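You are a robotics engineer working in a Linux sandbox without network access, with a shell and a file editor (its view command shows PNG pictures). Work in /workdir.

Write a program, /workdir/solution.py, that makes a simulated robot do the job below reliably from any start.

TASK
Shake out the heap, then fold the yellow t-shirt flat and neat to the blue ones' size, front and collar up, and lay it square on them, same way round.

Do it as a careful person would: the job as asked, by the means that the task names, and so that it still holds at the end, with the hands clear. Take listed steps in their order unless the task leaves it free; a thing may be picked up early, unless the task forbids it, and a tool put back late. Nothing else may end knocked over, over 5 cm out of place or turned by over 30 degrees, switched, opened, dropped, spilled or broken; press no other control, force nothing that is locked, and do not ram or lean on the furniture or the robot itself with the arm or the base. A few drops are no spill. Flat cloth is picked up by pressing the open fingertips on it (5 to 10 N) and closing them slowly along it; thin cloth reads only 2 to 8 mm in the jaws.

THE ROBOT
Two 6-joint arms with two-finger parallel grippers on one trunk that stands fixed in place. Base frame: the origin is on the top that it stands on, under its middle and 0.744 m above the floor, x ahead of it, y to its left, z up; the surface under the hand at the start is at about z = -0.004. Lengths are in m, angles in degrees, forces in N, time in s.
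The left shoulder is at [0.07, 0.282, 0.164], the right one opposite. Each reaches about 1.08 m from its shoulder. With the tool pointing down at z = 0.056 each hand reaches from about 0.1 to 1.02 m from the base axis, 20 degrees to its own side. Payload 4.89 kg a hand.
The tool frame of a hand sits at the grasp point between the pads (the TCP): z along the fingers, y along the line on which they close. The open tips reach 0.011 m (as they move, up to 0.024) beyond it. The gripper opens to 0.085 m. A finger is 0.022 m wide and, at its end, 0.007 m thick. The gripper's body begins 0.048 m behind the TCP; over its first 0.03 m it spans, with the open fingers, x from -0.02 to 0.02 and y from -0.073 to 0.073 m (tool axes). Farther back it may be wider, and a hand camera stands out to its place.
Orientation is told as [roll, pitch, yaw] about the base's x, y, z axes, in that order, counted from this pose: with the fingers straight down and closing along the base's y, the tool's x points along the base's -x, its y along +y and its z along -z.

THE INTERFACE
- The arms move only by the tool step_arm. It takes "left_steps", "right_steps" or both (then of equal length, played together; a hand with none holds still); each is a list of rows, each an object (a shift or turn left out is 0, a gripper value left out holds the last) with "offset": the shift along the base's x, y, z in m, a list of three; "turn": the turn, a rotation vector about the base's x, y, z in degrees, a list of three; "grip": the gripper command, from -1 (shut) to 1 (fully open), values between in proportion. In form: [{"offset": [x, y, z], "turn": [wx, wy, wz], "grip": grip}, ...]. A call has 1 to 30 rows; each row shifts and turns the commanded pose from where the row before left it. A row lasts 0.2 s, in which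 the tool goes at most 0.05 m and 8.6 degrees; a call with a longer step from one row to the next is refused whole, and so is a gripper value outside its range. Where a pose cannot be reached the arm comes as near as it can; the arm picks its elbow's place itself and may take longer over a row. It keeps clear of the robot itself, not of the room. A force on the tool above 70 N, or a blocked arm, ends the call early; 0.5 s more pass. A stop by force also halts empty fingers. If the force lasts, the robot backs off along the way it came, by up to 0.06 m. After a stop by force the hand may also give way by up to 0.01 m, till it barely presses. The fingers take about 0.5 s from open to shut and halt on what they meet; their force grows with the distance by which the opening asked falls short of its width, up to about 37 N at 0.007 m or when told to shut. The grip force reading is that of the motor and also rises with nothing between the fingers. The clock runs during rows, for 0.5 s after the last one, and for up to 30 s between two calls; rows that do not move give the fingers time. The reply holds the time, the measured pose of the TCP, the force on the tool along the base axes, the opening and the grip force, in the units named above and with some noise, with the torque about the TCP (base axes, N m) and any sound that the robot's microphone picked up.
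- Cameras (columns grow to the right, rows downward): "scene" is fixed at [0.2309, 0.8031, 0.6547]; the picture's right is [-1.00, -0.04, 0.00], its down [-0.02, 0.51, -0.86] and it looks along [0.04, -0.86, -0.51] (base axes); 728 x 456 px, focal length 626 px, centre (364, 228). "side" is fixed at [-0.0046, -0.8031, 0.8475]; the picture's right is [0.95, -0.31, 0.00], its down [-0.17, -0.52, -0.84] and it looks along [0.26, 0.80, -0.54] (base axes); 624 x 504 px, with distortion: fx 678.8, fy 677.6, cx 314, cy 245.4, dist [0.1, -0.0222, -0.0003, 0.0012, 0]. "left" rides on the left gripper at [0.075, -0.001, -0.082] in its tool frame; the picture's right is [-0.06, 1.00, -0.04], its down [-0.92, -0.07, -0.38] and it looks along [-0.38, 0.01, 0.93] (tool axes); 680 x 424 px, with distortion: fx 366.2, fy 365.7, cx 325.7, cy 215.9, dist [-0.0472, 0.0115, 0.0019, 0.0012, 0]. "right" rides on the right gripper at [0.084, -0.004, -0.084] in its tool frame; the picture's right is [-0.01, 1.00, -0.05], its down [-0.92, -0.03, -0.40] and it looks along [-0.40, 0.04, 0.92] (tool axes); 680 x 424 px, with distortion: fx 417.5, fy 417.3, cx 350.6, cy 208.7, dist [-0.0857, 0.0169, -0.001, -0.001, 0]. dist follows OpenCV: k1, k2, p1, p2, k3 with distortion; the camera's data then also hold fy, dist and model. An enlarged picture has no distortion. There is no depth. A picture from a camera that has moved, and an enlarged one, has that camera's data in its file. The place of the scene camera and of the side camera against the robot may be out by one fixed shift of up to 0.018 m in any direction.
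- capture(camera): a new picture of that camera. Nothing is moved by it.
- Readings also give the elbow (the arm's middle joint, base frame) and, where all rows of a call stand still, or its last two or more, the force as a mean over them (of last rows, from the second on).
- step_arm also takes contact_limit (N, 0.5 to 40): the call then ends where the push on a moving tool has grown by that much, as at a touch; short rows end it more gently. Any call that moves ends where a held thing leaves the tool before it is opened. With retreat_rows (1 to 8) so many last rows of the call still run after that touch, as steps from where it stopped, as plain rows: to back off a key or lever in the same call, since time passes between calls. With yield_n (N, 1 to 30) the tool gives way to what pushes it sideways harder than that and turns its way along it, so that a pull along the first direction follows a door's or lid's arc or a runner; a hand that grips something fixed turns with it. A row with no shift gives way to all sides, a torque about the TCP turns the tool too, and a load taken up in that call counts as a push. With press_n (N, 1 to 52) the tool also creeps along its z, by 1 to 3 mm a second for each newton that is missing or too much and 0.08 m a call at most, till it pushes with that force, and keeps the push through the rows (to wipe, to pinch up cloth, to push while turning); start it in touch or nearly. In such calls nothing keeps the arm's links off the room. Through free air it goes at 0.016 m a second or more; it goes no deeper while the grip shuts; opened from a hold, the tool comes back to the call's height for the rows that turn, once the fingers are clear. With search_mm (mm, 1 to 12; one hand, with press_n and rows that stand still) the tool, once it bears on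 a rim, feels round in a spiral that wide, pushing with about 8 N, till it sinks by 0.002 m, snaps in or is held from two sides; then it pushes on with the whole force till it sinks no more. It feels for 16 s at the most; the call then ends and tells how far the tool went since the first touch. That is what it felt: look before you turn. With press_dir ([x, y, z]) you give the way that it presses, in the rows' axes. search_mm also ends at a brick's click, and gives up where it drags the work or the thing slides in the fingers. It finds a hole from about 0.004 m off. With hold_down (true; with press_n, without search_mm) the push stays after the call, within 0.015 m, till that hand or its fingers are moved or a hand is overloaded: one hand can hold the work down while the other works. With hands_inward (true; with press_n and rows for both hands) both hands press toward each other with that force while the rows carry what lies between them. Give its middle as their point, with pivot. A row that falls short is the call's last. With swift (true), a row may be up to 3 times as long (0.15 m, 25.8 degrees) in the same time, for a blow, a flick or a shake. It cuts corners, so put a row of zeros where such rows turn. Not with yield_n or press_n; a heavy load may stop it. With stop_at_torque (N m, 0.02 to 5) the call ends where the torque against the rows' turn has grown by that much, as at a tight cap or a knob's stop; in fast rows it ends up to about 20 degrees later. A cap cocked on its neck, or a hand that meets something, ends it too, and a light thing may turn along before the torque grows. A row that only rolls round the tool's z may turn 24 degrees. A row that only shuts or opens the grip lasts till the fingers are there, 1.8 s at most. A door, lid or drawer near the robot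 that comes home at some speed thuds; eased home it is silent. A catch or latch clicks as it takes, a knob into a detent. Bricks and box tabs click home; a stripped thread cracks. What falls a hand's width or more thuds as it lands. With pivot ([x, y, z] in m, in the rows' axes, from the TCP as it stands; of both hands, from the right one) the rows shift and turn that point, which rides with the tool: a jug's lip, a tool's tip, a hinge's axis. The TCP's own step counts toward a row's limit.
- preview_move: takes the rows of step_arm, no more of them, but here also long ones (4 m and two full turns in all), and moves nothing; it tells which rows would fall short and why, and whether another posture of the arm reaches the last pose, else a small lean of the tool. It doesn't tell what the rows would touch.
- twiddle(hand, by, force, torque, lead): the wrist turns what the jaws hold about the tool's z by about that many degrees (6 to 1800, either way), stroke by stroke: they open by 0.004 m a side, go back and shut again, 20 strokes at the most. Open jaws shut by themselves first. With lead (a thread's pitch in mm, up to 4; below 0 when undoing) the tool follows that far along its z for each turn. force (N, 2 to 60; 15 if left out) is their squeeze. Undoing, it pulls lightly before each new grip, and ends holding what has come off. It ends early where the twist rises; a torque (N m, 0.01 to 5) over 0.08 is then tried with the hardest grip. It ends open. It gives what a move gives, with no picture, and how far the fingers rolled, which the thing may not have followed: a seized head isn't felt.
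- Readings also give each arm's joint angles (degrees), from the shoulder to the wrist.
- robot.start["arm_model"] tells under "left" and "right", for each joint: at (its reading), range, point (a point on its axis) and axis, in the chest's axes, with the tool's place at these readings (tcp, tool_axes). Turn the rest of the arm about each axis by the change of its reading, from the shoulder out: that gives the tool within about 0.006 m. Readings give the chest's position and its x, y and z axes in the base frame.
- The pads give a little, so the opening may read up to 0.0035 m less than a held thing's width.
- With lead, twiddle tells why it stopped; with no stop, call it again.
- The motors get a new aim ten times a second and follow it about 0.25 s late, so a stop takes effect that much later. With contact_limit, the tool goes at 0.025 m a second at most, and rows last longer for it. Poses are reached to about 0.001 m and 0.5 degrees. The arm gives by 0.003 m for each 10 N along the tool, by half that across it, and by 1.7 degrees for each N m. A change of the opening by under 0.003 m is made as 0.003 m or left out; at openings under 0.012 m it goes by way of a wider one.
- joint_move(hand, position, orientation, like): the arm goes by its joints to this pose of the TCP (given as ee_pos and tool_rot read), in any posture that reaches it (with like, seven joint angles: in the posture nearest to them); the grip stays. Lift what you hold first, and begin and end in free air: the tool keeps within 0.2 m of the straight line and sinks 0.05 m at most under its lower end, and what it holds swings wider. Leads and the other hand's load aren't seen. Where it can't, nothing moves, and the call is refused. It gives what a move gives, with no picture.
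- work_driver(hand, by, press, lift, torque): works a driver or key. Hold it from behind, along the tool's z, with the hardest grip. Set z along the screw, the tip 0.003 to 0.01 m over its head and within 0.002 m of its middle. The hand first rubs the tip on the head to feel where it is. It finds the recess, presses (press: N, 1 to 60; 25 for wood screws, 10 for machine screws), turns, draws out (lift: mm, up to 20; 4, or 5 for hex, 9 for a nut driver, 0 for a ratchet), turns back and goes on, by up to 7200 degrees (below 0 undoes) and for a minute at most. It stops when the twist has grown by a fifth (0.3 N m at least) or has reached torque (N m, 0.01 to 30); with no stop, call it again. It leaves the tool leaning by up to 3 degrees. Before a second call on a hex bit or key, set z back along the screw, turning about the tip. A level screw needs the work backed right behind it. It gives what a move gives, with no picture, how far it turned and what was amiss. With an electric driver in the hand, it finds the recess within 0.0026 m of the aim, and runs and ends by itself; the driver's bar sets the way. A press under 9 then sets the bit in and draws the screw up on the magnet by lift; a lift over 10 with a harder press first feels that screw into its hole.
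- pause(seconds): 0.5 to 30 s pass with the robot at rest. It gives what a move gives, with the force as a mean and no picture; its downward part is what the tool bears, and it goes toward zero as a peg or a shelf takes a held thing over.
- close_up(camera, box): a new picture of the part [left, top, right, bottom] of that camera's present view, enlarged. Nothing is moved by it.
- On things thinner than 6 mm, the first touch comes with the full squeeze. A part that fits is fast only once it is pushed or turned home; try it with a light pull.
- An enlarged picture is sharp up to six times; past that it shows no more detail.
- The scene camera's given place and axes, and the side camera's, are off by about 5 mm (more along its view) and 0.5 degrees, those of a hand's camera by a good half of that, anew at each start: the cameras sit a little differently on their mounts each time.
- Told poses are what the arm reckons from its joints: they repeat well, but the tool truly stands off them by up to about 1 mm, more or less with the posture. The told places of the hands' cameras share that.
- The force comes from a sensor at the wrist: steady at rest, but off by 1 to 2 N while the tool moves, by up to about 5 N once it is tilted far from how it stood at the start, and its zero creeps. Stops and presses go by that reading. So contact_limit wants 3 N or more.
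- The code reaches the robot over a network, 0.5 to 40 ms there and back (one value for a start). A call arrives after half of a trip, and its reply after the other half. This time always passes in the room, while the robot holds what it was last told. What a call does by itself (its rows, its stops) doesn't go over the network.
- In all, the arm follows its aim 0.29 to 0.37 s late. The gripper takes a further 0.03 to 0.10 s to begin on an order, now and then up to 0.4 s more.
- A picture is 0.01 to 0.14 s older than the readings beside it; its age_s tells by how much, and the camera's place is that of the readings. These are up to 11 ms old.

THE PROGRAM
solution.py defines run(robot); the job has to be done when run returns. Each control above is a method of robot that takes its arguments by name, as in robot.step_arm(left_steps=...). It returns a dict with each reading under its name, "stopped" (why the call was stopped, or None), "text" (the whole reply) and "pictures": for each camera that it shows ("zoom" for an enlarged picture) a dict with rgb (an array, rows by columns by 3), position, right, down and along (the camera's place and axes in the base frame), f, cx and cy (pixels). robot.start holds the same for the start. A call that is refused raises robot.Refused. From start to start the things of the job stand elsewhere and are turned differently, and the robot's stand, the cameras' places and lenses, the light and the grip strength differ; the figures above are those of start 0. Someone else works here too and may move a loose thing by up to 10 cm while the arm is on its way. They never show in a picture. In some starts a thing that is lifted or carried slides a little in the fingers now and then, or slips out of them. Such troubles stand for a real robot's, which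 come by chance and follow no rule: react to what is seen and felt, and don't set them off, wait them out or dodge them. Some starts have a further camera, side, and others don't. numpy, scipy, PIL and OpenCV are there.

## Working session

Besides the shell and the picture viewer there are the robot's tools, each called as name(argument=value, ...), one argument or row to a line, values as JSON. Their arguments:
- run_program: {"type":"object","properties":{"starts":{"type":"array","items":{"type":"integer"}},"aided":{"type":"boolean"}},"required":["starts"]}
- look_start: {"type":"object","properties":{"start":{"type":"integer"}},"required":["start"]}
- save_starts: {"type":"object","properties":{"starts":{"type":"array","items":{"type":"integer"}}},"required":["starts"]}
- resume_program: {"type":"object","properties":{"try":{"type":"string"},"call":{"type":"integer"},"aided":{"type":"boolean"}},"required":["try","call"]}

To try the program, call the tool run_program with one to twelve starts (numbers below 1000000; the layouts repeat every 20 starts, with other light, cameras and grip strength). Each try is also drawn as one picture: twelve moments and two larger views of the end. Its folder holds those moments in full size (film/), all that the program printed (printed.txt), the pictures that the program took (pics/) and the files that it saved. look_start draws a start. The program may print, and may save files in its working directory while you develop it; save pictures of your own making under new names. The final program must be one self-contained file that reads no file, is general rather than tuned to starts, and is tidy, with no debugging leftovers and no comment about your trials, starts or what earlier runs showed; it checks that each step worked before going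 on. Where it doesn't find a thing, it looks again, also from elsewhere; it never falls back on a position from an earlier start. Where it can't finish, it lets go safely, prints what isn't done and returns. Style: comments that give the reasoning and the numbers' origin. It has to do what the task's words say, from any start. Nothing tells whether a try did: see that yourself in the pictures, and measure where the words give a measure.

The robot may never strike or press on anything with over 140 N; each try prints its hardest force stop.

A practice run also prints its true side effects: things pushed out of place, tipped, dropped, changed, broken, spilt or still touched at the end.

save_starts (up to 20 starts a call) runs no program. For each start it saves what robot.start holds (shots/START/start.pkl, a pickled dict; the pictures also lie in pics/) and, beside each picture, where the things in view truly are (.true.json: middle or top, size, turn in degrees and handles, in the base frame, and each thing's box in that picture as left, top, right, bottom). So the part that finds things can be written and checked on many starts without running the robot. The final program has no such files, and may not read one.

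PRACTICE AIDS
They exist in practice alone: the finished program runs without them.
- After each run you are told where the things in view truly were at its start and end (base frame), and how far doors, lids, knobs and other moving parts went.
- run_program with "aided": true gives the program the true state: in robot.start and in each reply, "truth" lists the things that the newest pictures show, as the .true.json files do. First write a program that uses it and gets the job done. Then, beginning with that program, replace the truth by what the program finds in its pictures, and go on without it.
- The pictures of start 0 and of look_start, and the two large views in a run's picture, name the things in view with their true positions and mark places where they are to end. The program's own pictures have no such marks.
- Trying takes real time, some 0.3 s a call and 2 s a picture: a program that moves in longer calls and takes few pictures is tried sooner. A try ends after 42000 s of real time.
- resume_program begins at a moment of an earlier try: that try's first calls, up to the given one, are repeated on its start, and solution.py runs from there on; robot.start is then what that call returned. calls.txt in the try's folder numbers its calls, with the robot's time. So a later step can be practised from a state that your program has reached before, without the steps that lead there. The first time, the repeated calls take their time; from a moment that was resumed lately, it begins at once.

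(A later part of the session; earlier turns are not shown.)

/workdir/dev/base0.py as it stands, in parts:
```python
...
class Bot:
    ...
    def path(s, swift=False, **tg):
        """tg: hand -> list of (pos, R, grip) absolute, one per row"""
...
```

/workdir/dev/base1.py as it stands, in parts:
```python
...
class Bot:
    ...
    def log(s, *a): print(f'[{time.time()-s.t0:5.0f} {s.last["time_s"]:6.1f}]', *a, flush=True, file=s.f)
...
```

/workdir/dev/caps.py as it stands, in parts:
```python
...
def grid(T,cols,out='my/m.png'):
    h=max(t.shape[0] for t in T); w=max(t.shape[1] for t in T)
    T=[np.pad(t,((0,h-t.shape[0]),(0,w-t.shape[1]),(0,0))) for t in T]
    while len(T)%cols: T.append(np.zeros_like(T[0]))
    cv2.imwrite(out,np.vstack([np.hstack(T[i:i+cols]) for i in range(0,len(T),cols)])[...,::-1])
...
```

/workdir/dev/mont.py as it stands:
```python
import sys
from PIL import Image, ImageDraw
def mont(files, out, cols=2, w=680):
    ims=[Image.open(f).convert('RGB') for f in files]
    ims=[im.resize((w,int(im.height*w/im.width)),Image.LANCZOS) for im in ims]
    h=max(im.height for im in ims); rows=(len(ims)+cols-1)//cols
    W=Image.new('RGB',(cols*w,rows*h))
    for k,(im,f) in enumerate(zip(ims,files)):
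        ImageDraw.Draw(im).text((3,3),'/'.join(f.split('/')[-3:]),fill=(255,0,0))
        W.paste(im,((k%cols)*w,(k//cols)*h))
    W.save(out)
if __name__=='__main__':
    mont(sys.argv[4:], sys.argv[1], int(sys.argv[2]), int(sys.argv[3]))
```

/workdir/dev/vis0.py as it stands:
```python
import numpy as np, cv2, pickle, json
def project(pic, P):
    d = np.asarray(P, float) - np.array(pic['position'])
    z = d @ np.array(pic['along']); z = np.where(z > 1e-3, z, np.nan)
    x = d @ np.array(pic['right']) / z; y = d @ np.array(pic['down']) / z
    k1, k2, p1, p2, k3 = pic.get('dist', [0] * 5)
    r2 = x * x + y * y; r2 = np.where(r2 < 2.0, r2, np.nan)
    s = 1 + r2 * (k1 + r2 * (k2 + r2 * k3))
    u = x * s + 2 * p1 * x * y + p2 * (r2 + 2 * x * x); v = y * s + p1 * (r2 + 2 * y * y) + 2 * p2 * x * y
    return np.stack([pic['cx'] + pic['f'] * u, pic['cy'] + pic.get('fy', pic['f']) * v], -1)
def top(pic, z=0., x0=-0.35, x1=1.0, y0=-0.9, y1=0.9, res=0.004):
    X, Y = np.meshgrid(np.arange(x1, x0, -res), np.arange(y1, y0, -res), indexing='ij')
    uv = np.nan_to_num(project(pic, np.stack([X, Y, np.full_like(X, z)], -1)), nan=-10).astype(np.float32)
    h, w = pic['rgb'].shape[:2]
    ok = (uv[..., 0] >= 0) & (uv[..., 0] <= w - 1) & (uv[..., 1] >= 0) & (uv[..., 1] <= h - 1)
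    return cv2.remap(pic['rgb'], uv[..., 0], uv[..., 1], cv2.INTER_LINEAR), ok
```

View /workdir/my/m.png

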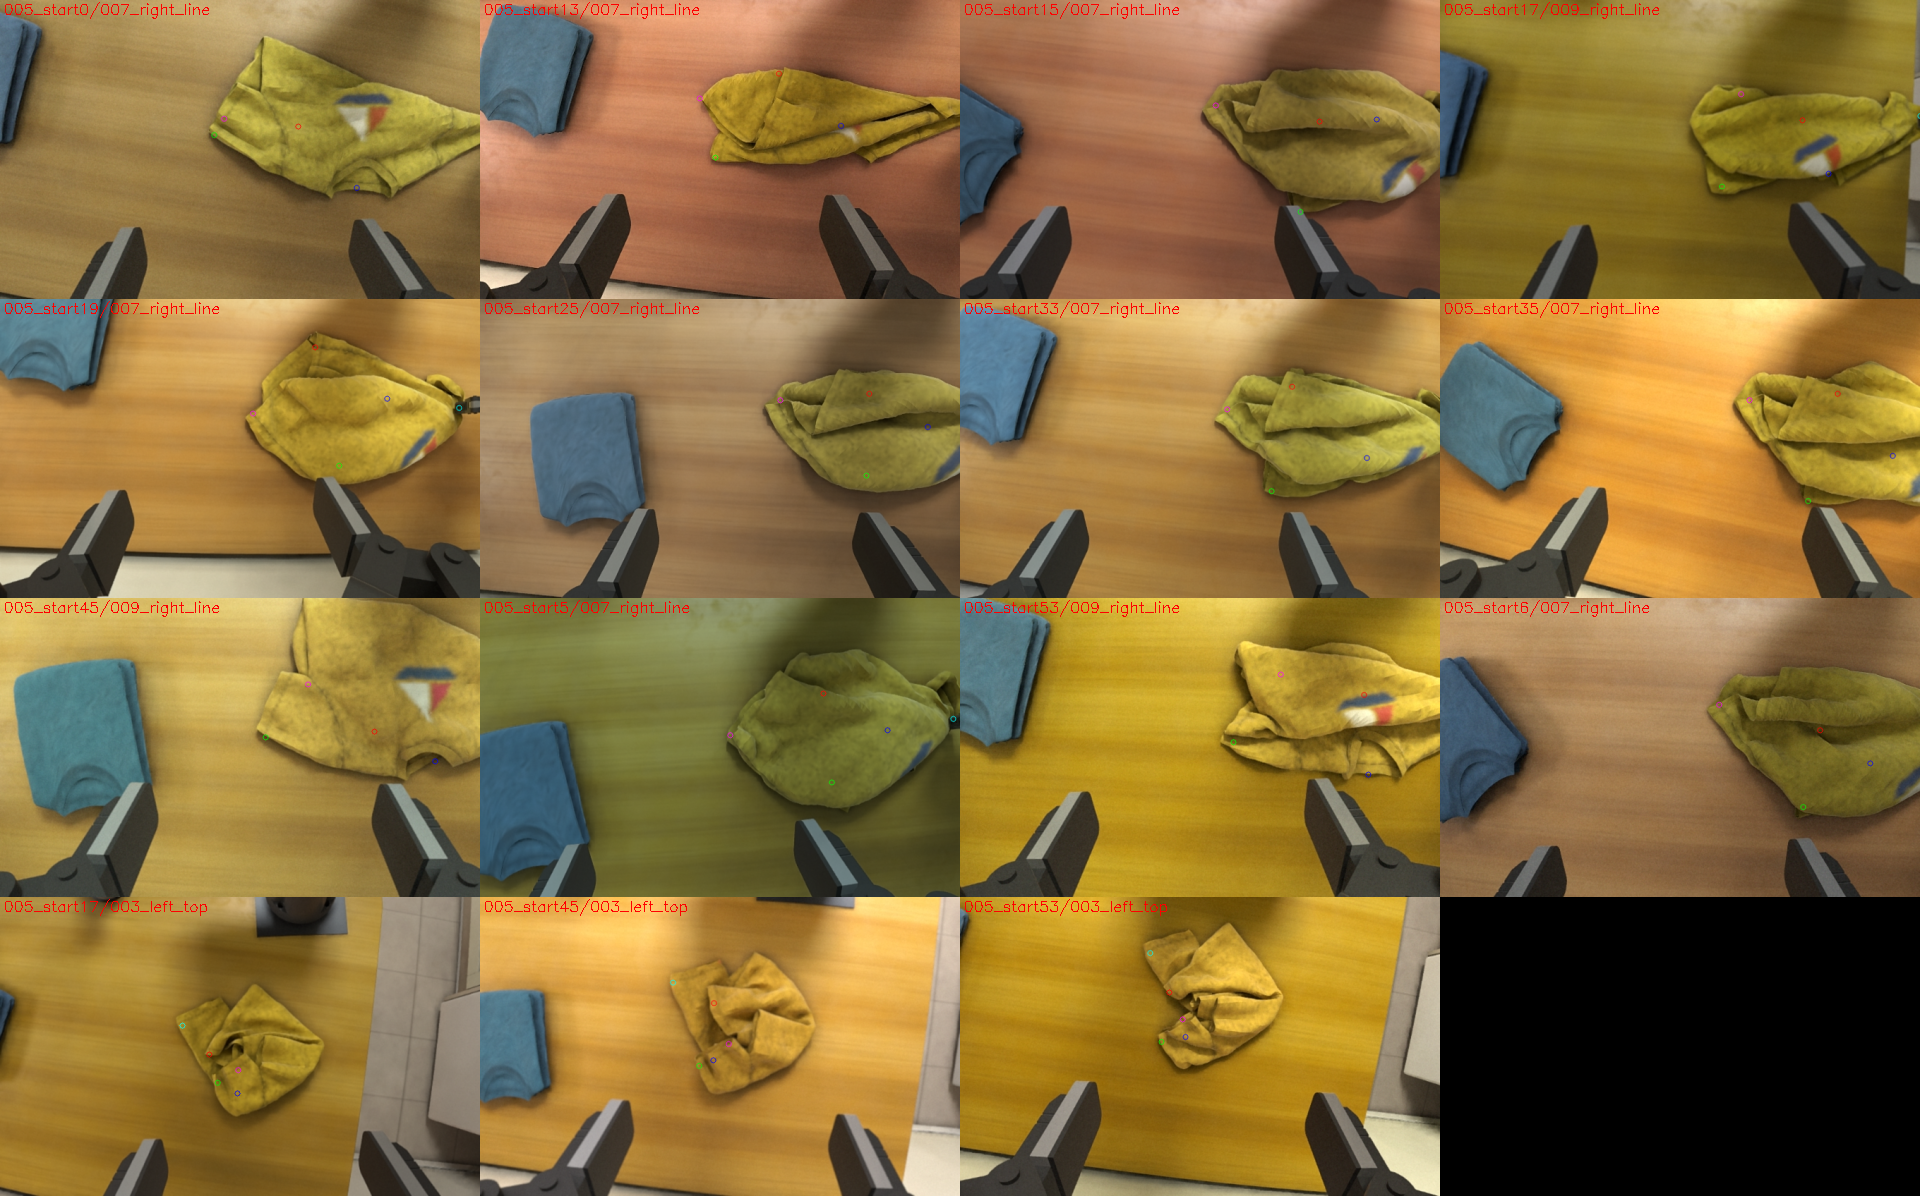

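```bash
cd /workdir && grep -h -v -E '^\[|^(left|right)_|^chest|joints allow' runs/005_*/log.txt | sed 's/[0-9.]\+/N/g' | sort | uniq -c | sort -rn | cut -c1-420; python3 dev/caps.py 4 480 runs/005_*/cap*left_lay1.pkl runs/005_start{45,0,35,19}/cap*left_lay2.pkl
```

```text
    122 hardest press of base, trunk or arm so far: N N
    108 stops so far: N
     66 the right forearm leant on something, up to N N
     52 stopped in row N (right hand): the arm was blocked (forearm on something outside); the commanded pose is now the measured one
     30 stopped in row N (right hand): the arm was blocked (hand on something outside); the commanded pose is now the measured one
     26 the right wrist leant on something, up to N N
     22 stops so far: N, the hardest at N N
     18 stopped in row N (right hand): the arm was blocked; the commanded pose is now the measured one
     14 right hand out of reach, approached as far as the arm can: row N (row N: joint N at its end (N is at the shoulder); short by N m and N degrees)
     13 left hand out of reach, approached as far as the arm can: row N (row N: the arm would meet the robot's body; short by N m and N degrees)
     12 the left wrist leant on something, up to N N
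      6 left hand out of reach, approached as far as the arm can: row N (row N: the arm would meet the other arm; short by N m and N degrees)
      4 stopped in row N (left hand): the held thing left the tool; the commanded pose is now the measured one
      2 stopped in row N (right hand): the held thing left the tool; the commanded pose is now the measured one
      2 stopped in row N (left hand): the force on the tool passed its limit at N N (the readings are from after the stop); the commanded pose is now the measured one
```

View /workdir/my/m.png

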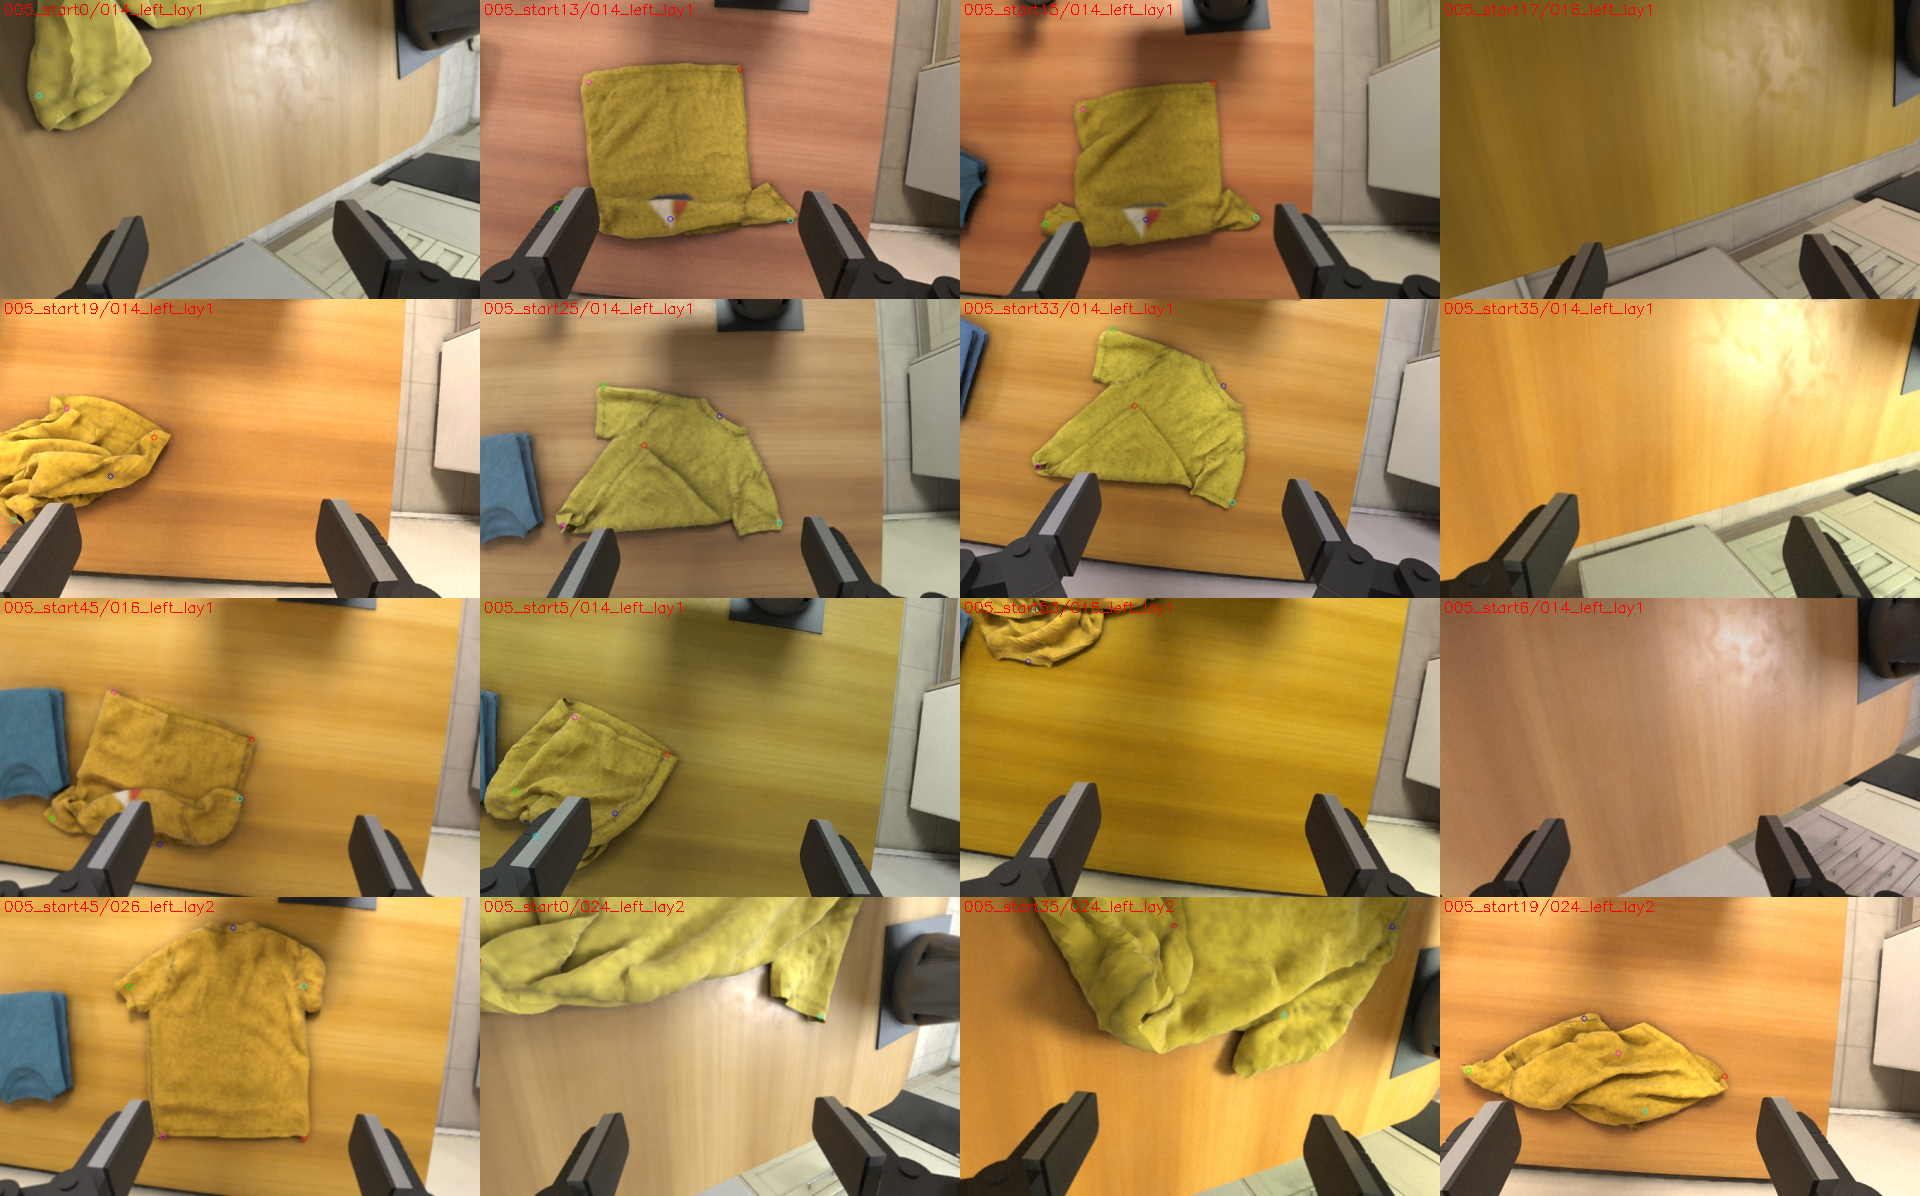

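```bash
cd /workdir && cat > dev/t1.py <<'EOF'
import sys,glob; sys.path.insert(0,'dev')
from vis0 import *
from caps import grid
T=[]
for f in ['runs/005_start5/cap_014_left_lay1.pkl','runs/005_start45/cap_026_left_lay2.pkl','runs/005_start17/cap_003_left_top.pkl','runs/005_start45/cap_009_right_line.pkl']:
    pic=pickle.load(open(f,'rb'))['pic']
    cam='left' if 'left' in f else 'right'
    ref=pickle.load(open(glob.glob(f.rsplit('/',1)[0]+f'/cap_*_{cam}_survey.pkl')[0],'rb'))['pic']
    kw=dict(x0=0.15,x1=0.75,y0=-0.15,y1=0.57,res=0.0015)
    a,ok=top(pic,**kw); r,ok2=top(ref,**kw)
    la=np.log(a.astype(np.float32)+12); lr=np.log(r.astype(np.float32)+12)
    d=la-lr; d-=np.median(d[ok&ok2],0)
    g=cv2.GaussianBlur(la[...,:2].mean(-1),(0,0),1.2)
    gxx=np.abs(cv2.Sobel(g,cv2.CV_32F,2,0,ksize=3))
    e=cv2.GaussianBlur(gxx,(0,0),2)
    ds=cv2.GaussianBlur(d,(0,0),1.5)
    ch=np.stack([(ds[...,0]-ds[...,1])*3,(ds[...,2]-ds[...,:2].mean(-1)),np.zeros_like(g)],-1)
    T+=[a,np.clip(128+d*300,0,255).astype(np.uint8),np.clip(128+ch*400,0,255).astype(np.uint8),np.repeat(np.clip(np.log(e/np.median(e[ok])+1e-3)*70+60,0,255).astype(np.uint8)[...,None],3,-1)]
grid(T,4)
EOF
python3 dev/t1.py
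```

```text
(no output)
```

View /workdir/my/m.png

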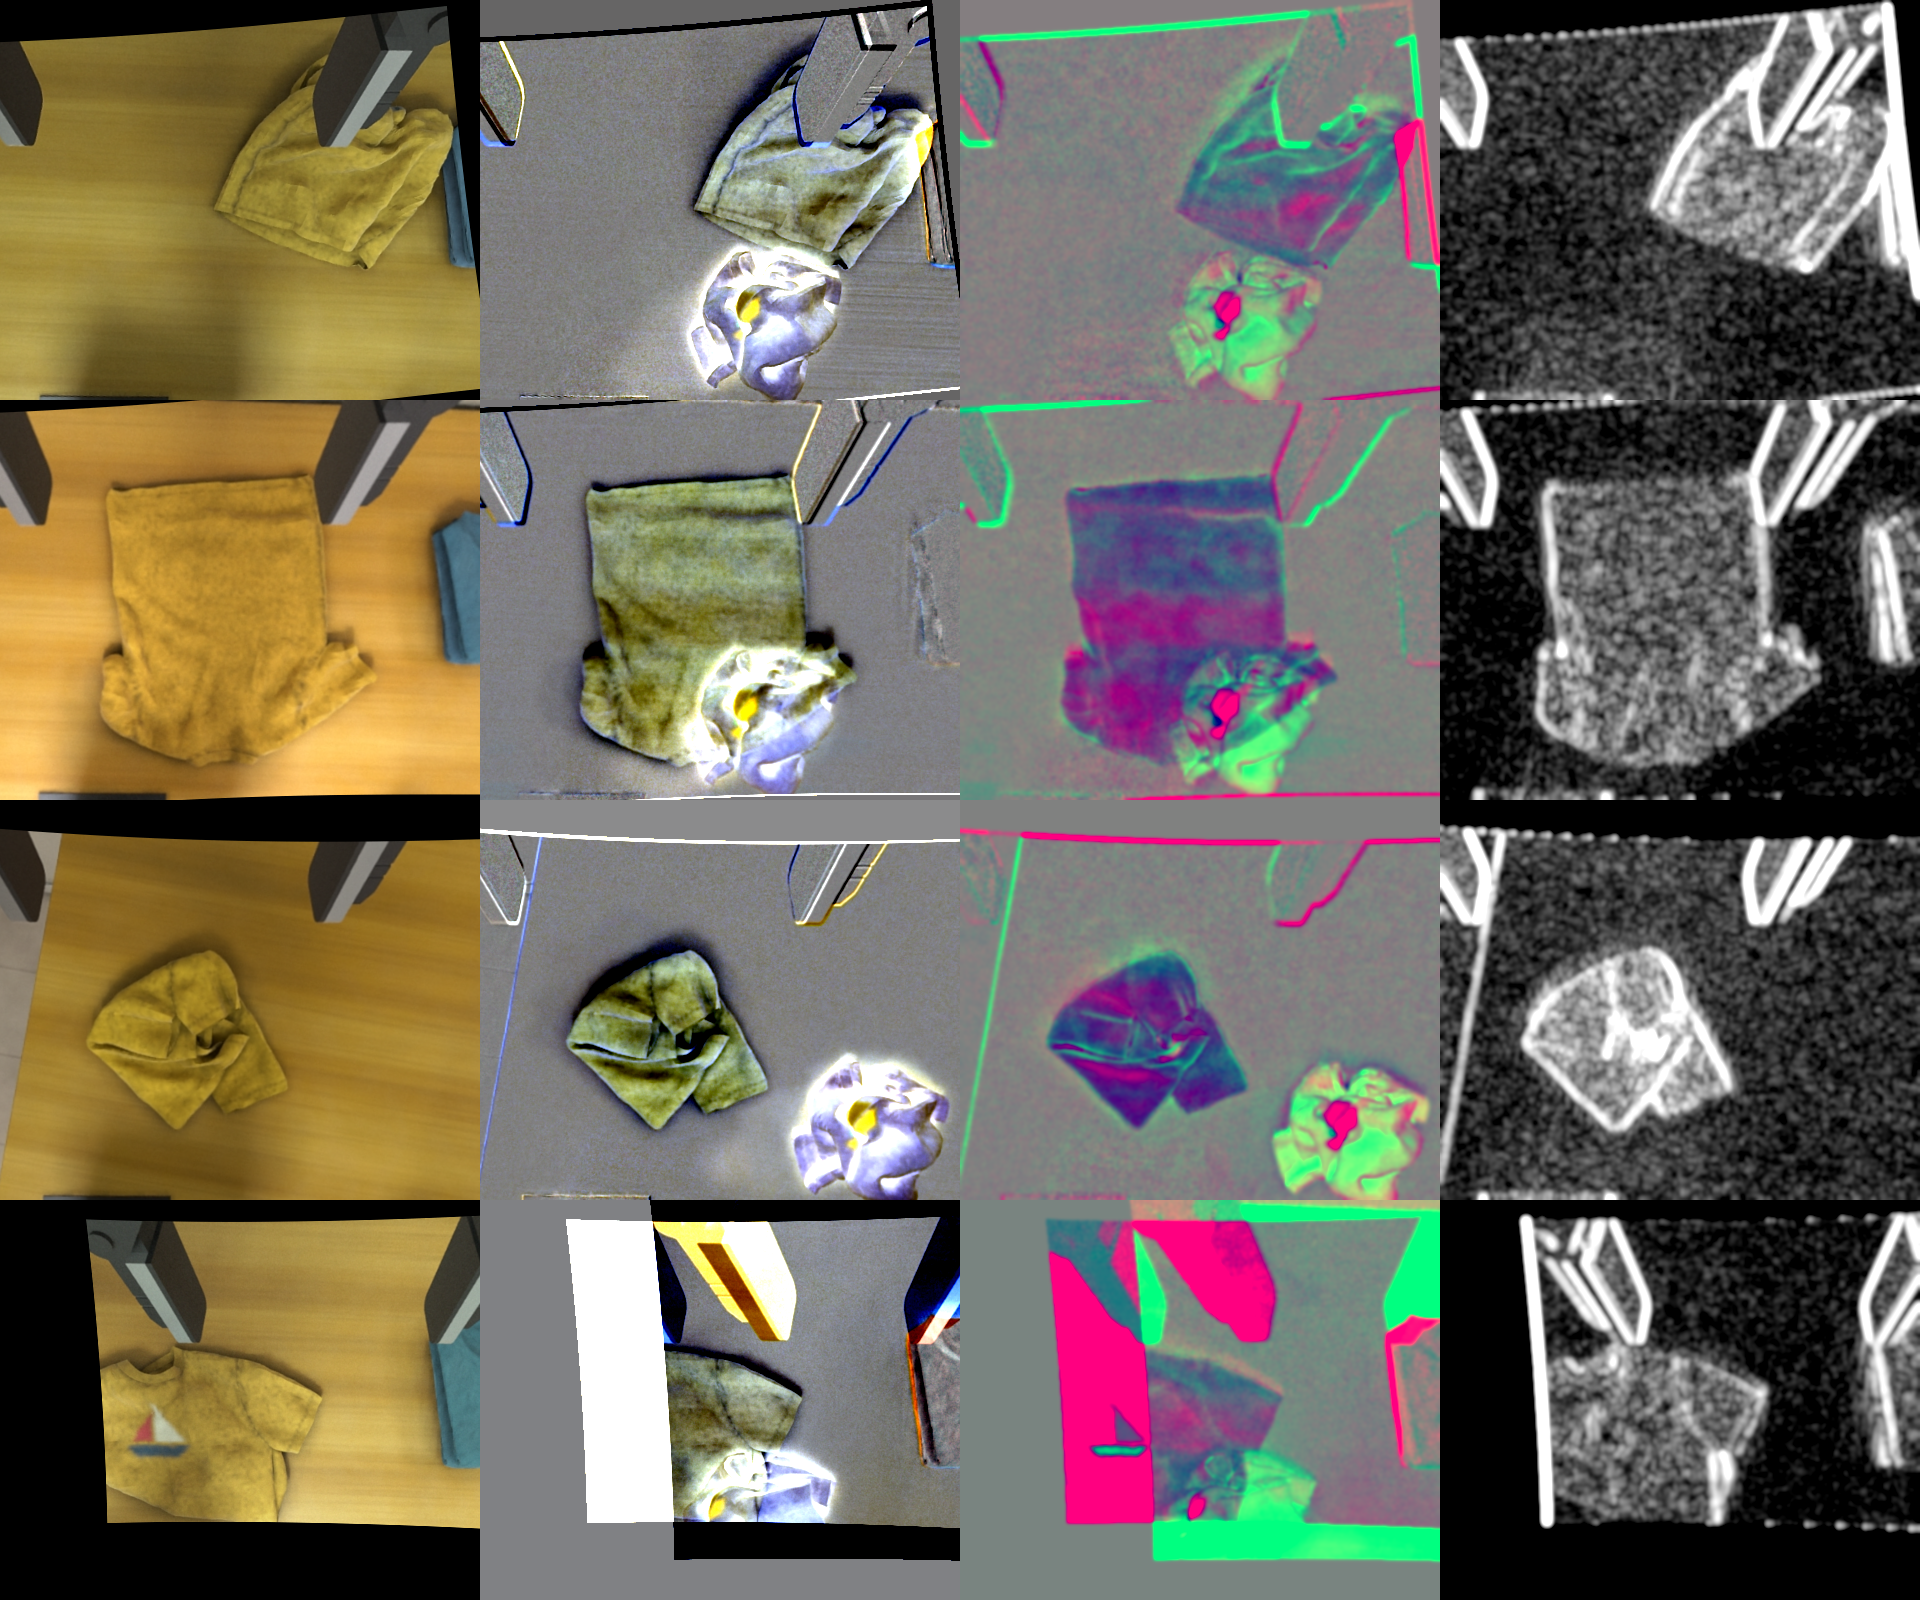

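```bash
cd /workdir && cat > dev/t2.py <<'EOF'
import sys,glob; sys.path.insert(0,'dev')
from vis0 import *
from caps import grid
T=[]
for i,c in [(1,'side'),(19,'side'),(13,'scene'),(13,'side')]:
    pic=pickle.load(open(f'shots/{i}/start.pkl','rb'))['pictures'][c]
    Z,X=np.meshgrid(np.arange(1.3,-0.05,-0.0015),np.arange(-0.5,0.2,0.0015),indexing='ij')
    uv=np.nan_to_num(project(pic,np.stack([X,0*X,Z],-1)),nan=-10).astype(np.float32)
    im=cv2.remap(pic['rgb'],uv[...,0],uv[...,1],cv2.INTER_LINEAR)
    for x in np.arange(-0.4,0.2,0.1):
        for z in np.arange(0,1.3,0.1): cv2.circle(im,(int((x+0.5)/0.0015),int((1.3-z)/0.0015)),2,(255,0,0) if abs(x)>1e-6 else (0,255,0),-1)
    T.append(im)
grid(T,4)
EOF
python3 dev/t2.py; grep -h -B18 -E "would meet|at its end" runs/005_*/log.txt | grep -E "ee_pos|tool_rot|reach" | cut -c1-170 | awk '!s[$0]++' | head -40
```

```text
left_ee_pos: [0.1483, 0.1853, 0.0273]
left_tool_rot: [-0.2, 0.0, 0.1]
left hand out of reach, approached as far as the arm can: row 7 (row 7: the arm would meet the robot's body; short by 0.009 m and 0.0 degrees)
left_ee_pos: [0.3024, 0.3589, 0.0303]
left_tool_rot: [-0.3, -0.1, 46.3]
left hand out of reach, approached as far as the arm can: row 5 (row 5: the arm would meet the robot's body; short by 0.006 m and 0.0 degrees)
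left_ee_pos: [0.291, 0.3706, 0.043]
left_tool_rot: [-0.4, 0.5, 44.9]
left hand out of reach, approached as far as the arm can: row 6 (row 6: the arm would meet the robot's body; short by 0.016 m and 0.0 degrees)
left_ee_pos: [0.288, 0.3625, 0.0417]
left_tool_rot: [-0.1, 0.0, 44.8]
left hand out of reach, approached as far as the arm can: row 6 (row 6: the arm would meet the robot's body; short by 0.012 m and 0.0 degrees)
left_ee_pos: [0.2299, 0.4697, 0.3182]
left_tool_rot: [-0.2, 0.1, 89.9]
left hand out of reach, approached as far as the arm can: row 6 (row 6: the arm would meet the other arm; short by 0.011 m and 0.0 degrees)
left_ee_pos: [0.2045, 0.0586, 0.1003]
left_tool_rot: [-0.6, 2.9, 44.7]
left hand out of reach, approached as far as the arm can: row 5 (row 5: the arm would meet the other arm; short by 0.031 m and 2.0 degrees)
left_ee_pos: [0.4201, 0.3597, 0.5589]
left_tool_rot: [0.0, 2.0, 90.0]
right_ee_pos: [0.4184, 0.1201, 0.5484]
right_tool_rot: [-0.1, 2.0, -89.7]
right hand out of reach, approached as far as the arm can: row 1 (row 1: joint 3 at its end (1 is at the shoulder); short by 0.013 m and 0.0 degrees)
left_ee_pos: [0.4199, 0.363, 0.5599]
left_tool_rot: [0.0, 1.1, 89.9]
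right_ee_pos: [0.4193, 0.1166, 0.5478]
right_tool_rot: [0.1, 1.1, -89.7]
left_ee_pos: [0.5946, 0.362, 0.0811]
left_tool_rot: [31.0, 0.2, 90.0]
right_ee_pos: [0.5815, 0.1209, 0.0875]
right_tool_rot: [-30.2, 0.1, -90.1]
right hand out of reach, approached as far as the arm can: row 3 (row 3: joint 3 at its end (1 is at the shoulder); short by 0.008 m and 0.0 degrees)
left_ee_pos: [0.4197, 0.3654, 0.5587]
left_tool_rot: [-0.1, 0.4, 89.8]
right_ee_pos: [0.4189, 0.1134, 0.5479]
right_tool_rot: [0.3, 0.5, -90.1]
left_ee_pos: [0.2276, 0.4925, 0.3161]
left_tool_rot: [-0.2, 0.1, 89.8]
left hand out of reach, approached as far as the arm can: row 6 (row 6: the arm would meet the other arm; short by 0.01 m and 0.0 degrees)
left_ee_pos: [0.4193, 0.3639, 0.5593]
```

View /workdir/my/m.png

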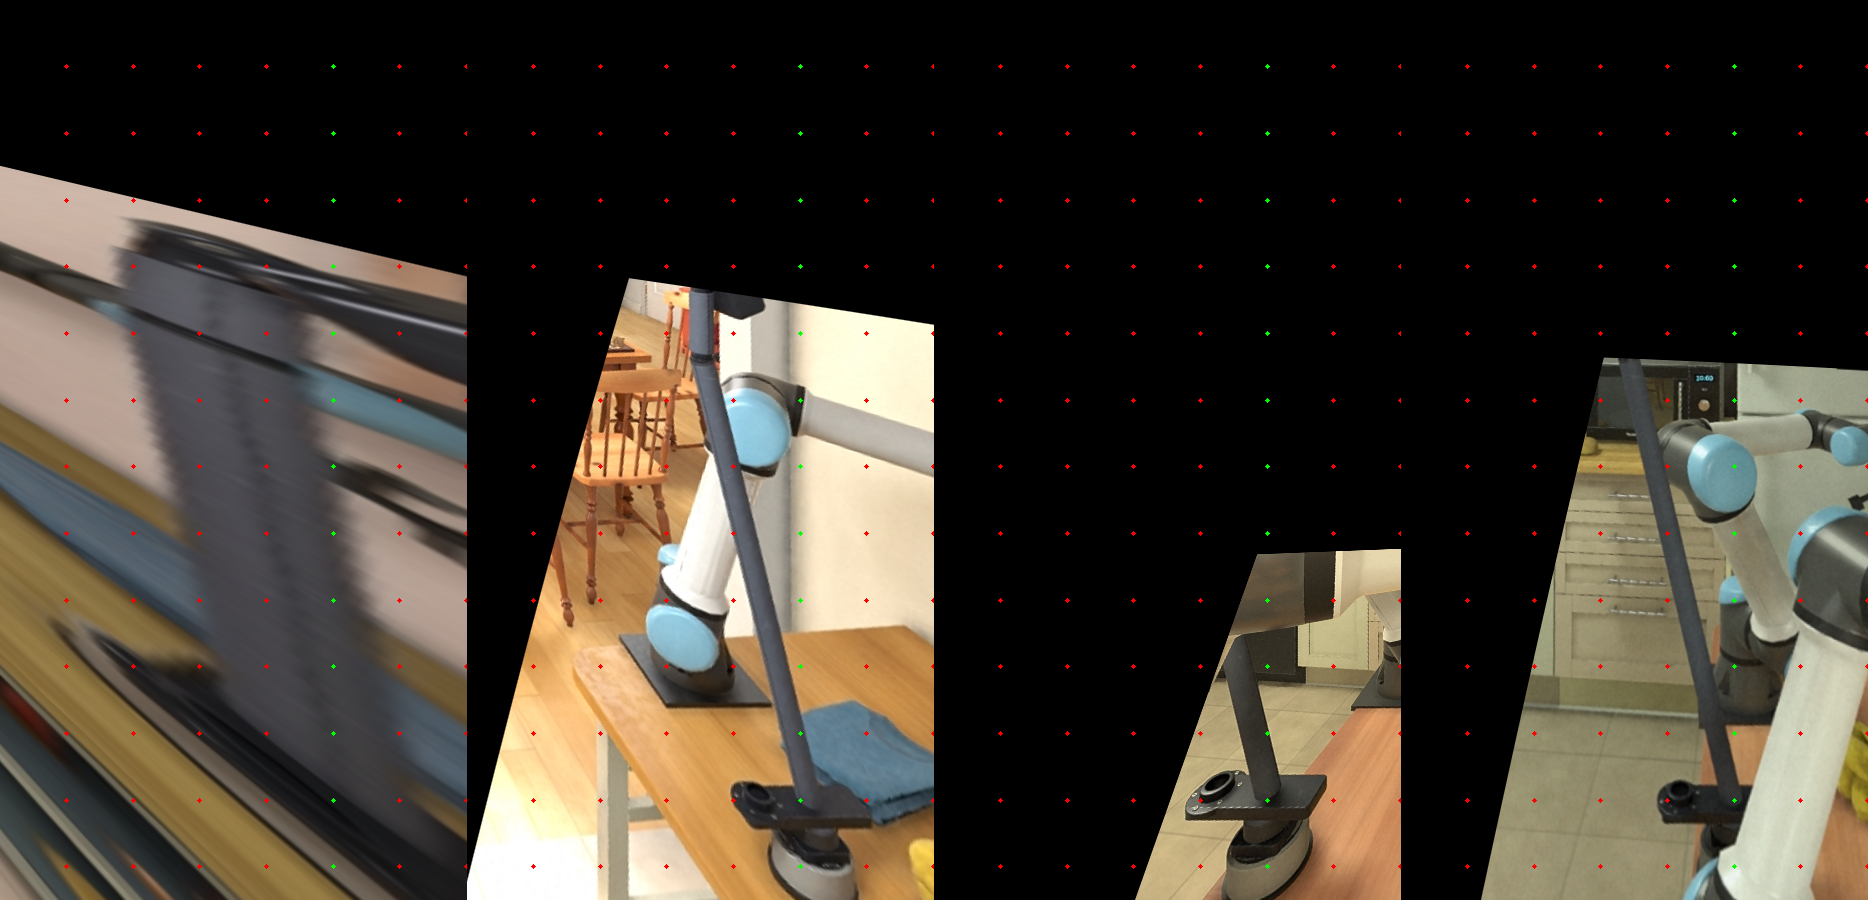

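```bash
cd /workdir && python3 dev/mont.py my/m.png 8 240 $(for i in $(seq 0 19); do echo shots/$i/pics/000_left.png shots/$i/pics/000_right.png; done)
```

```text
(no output)
```

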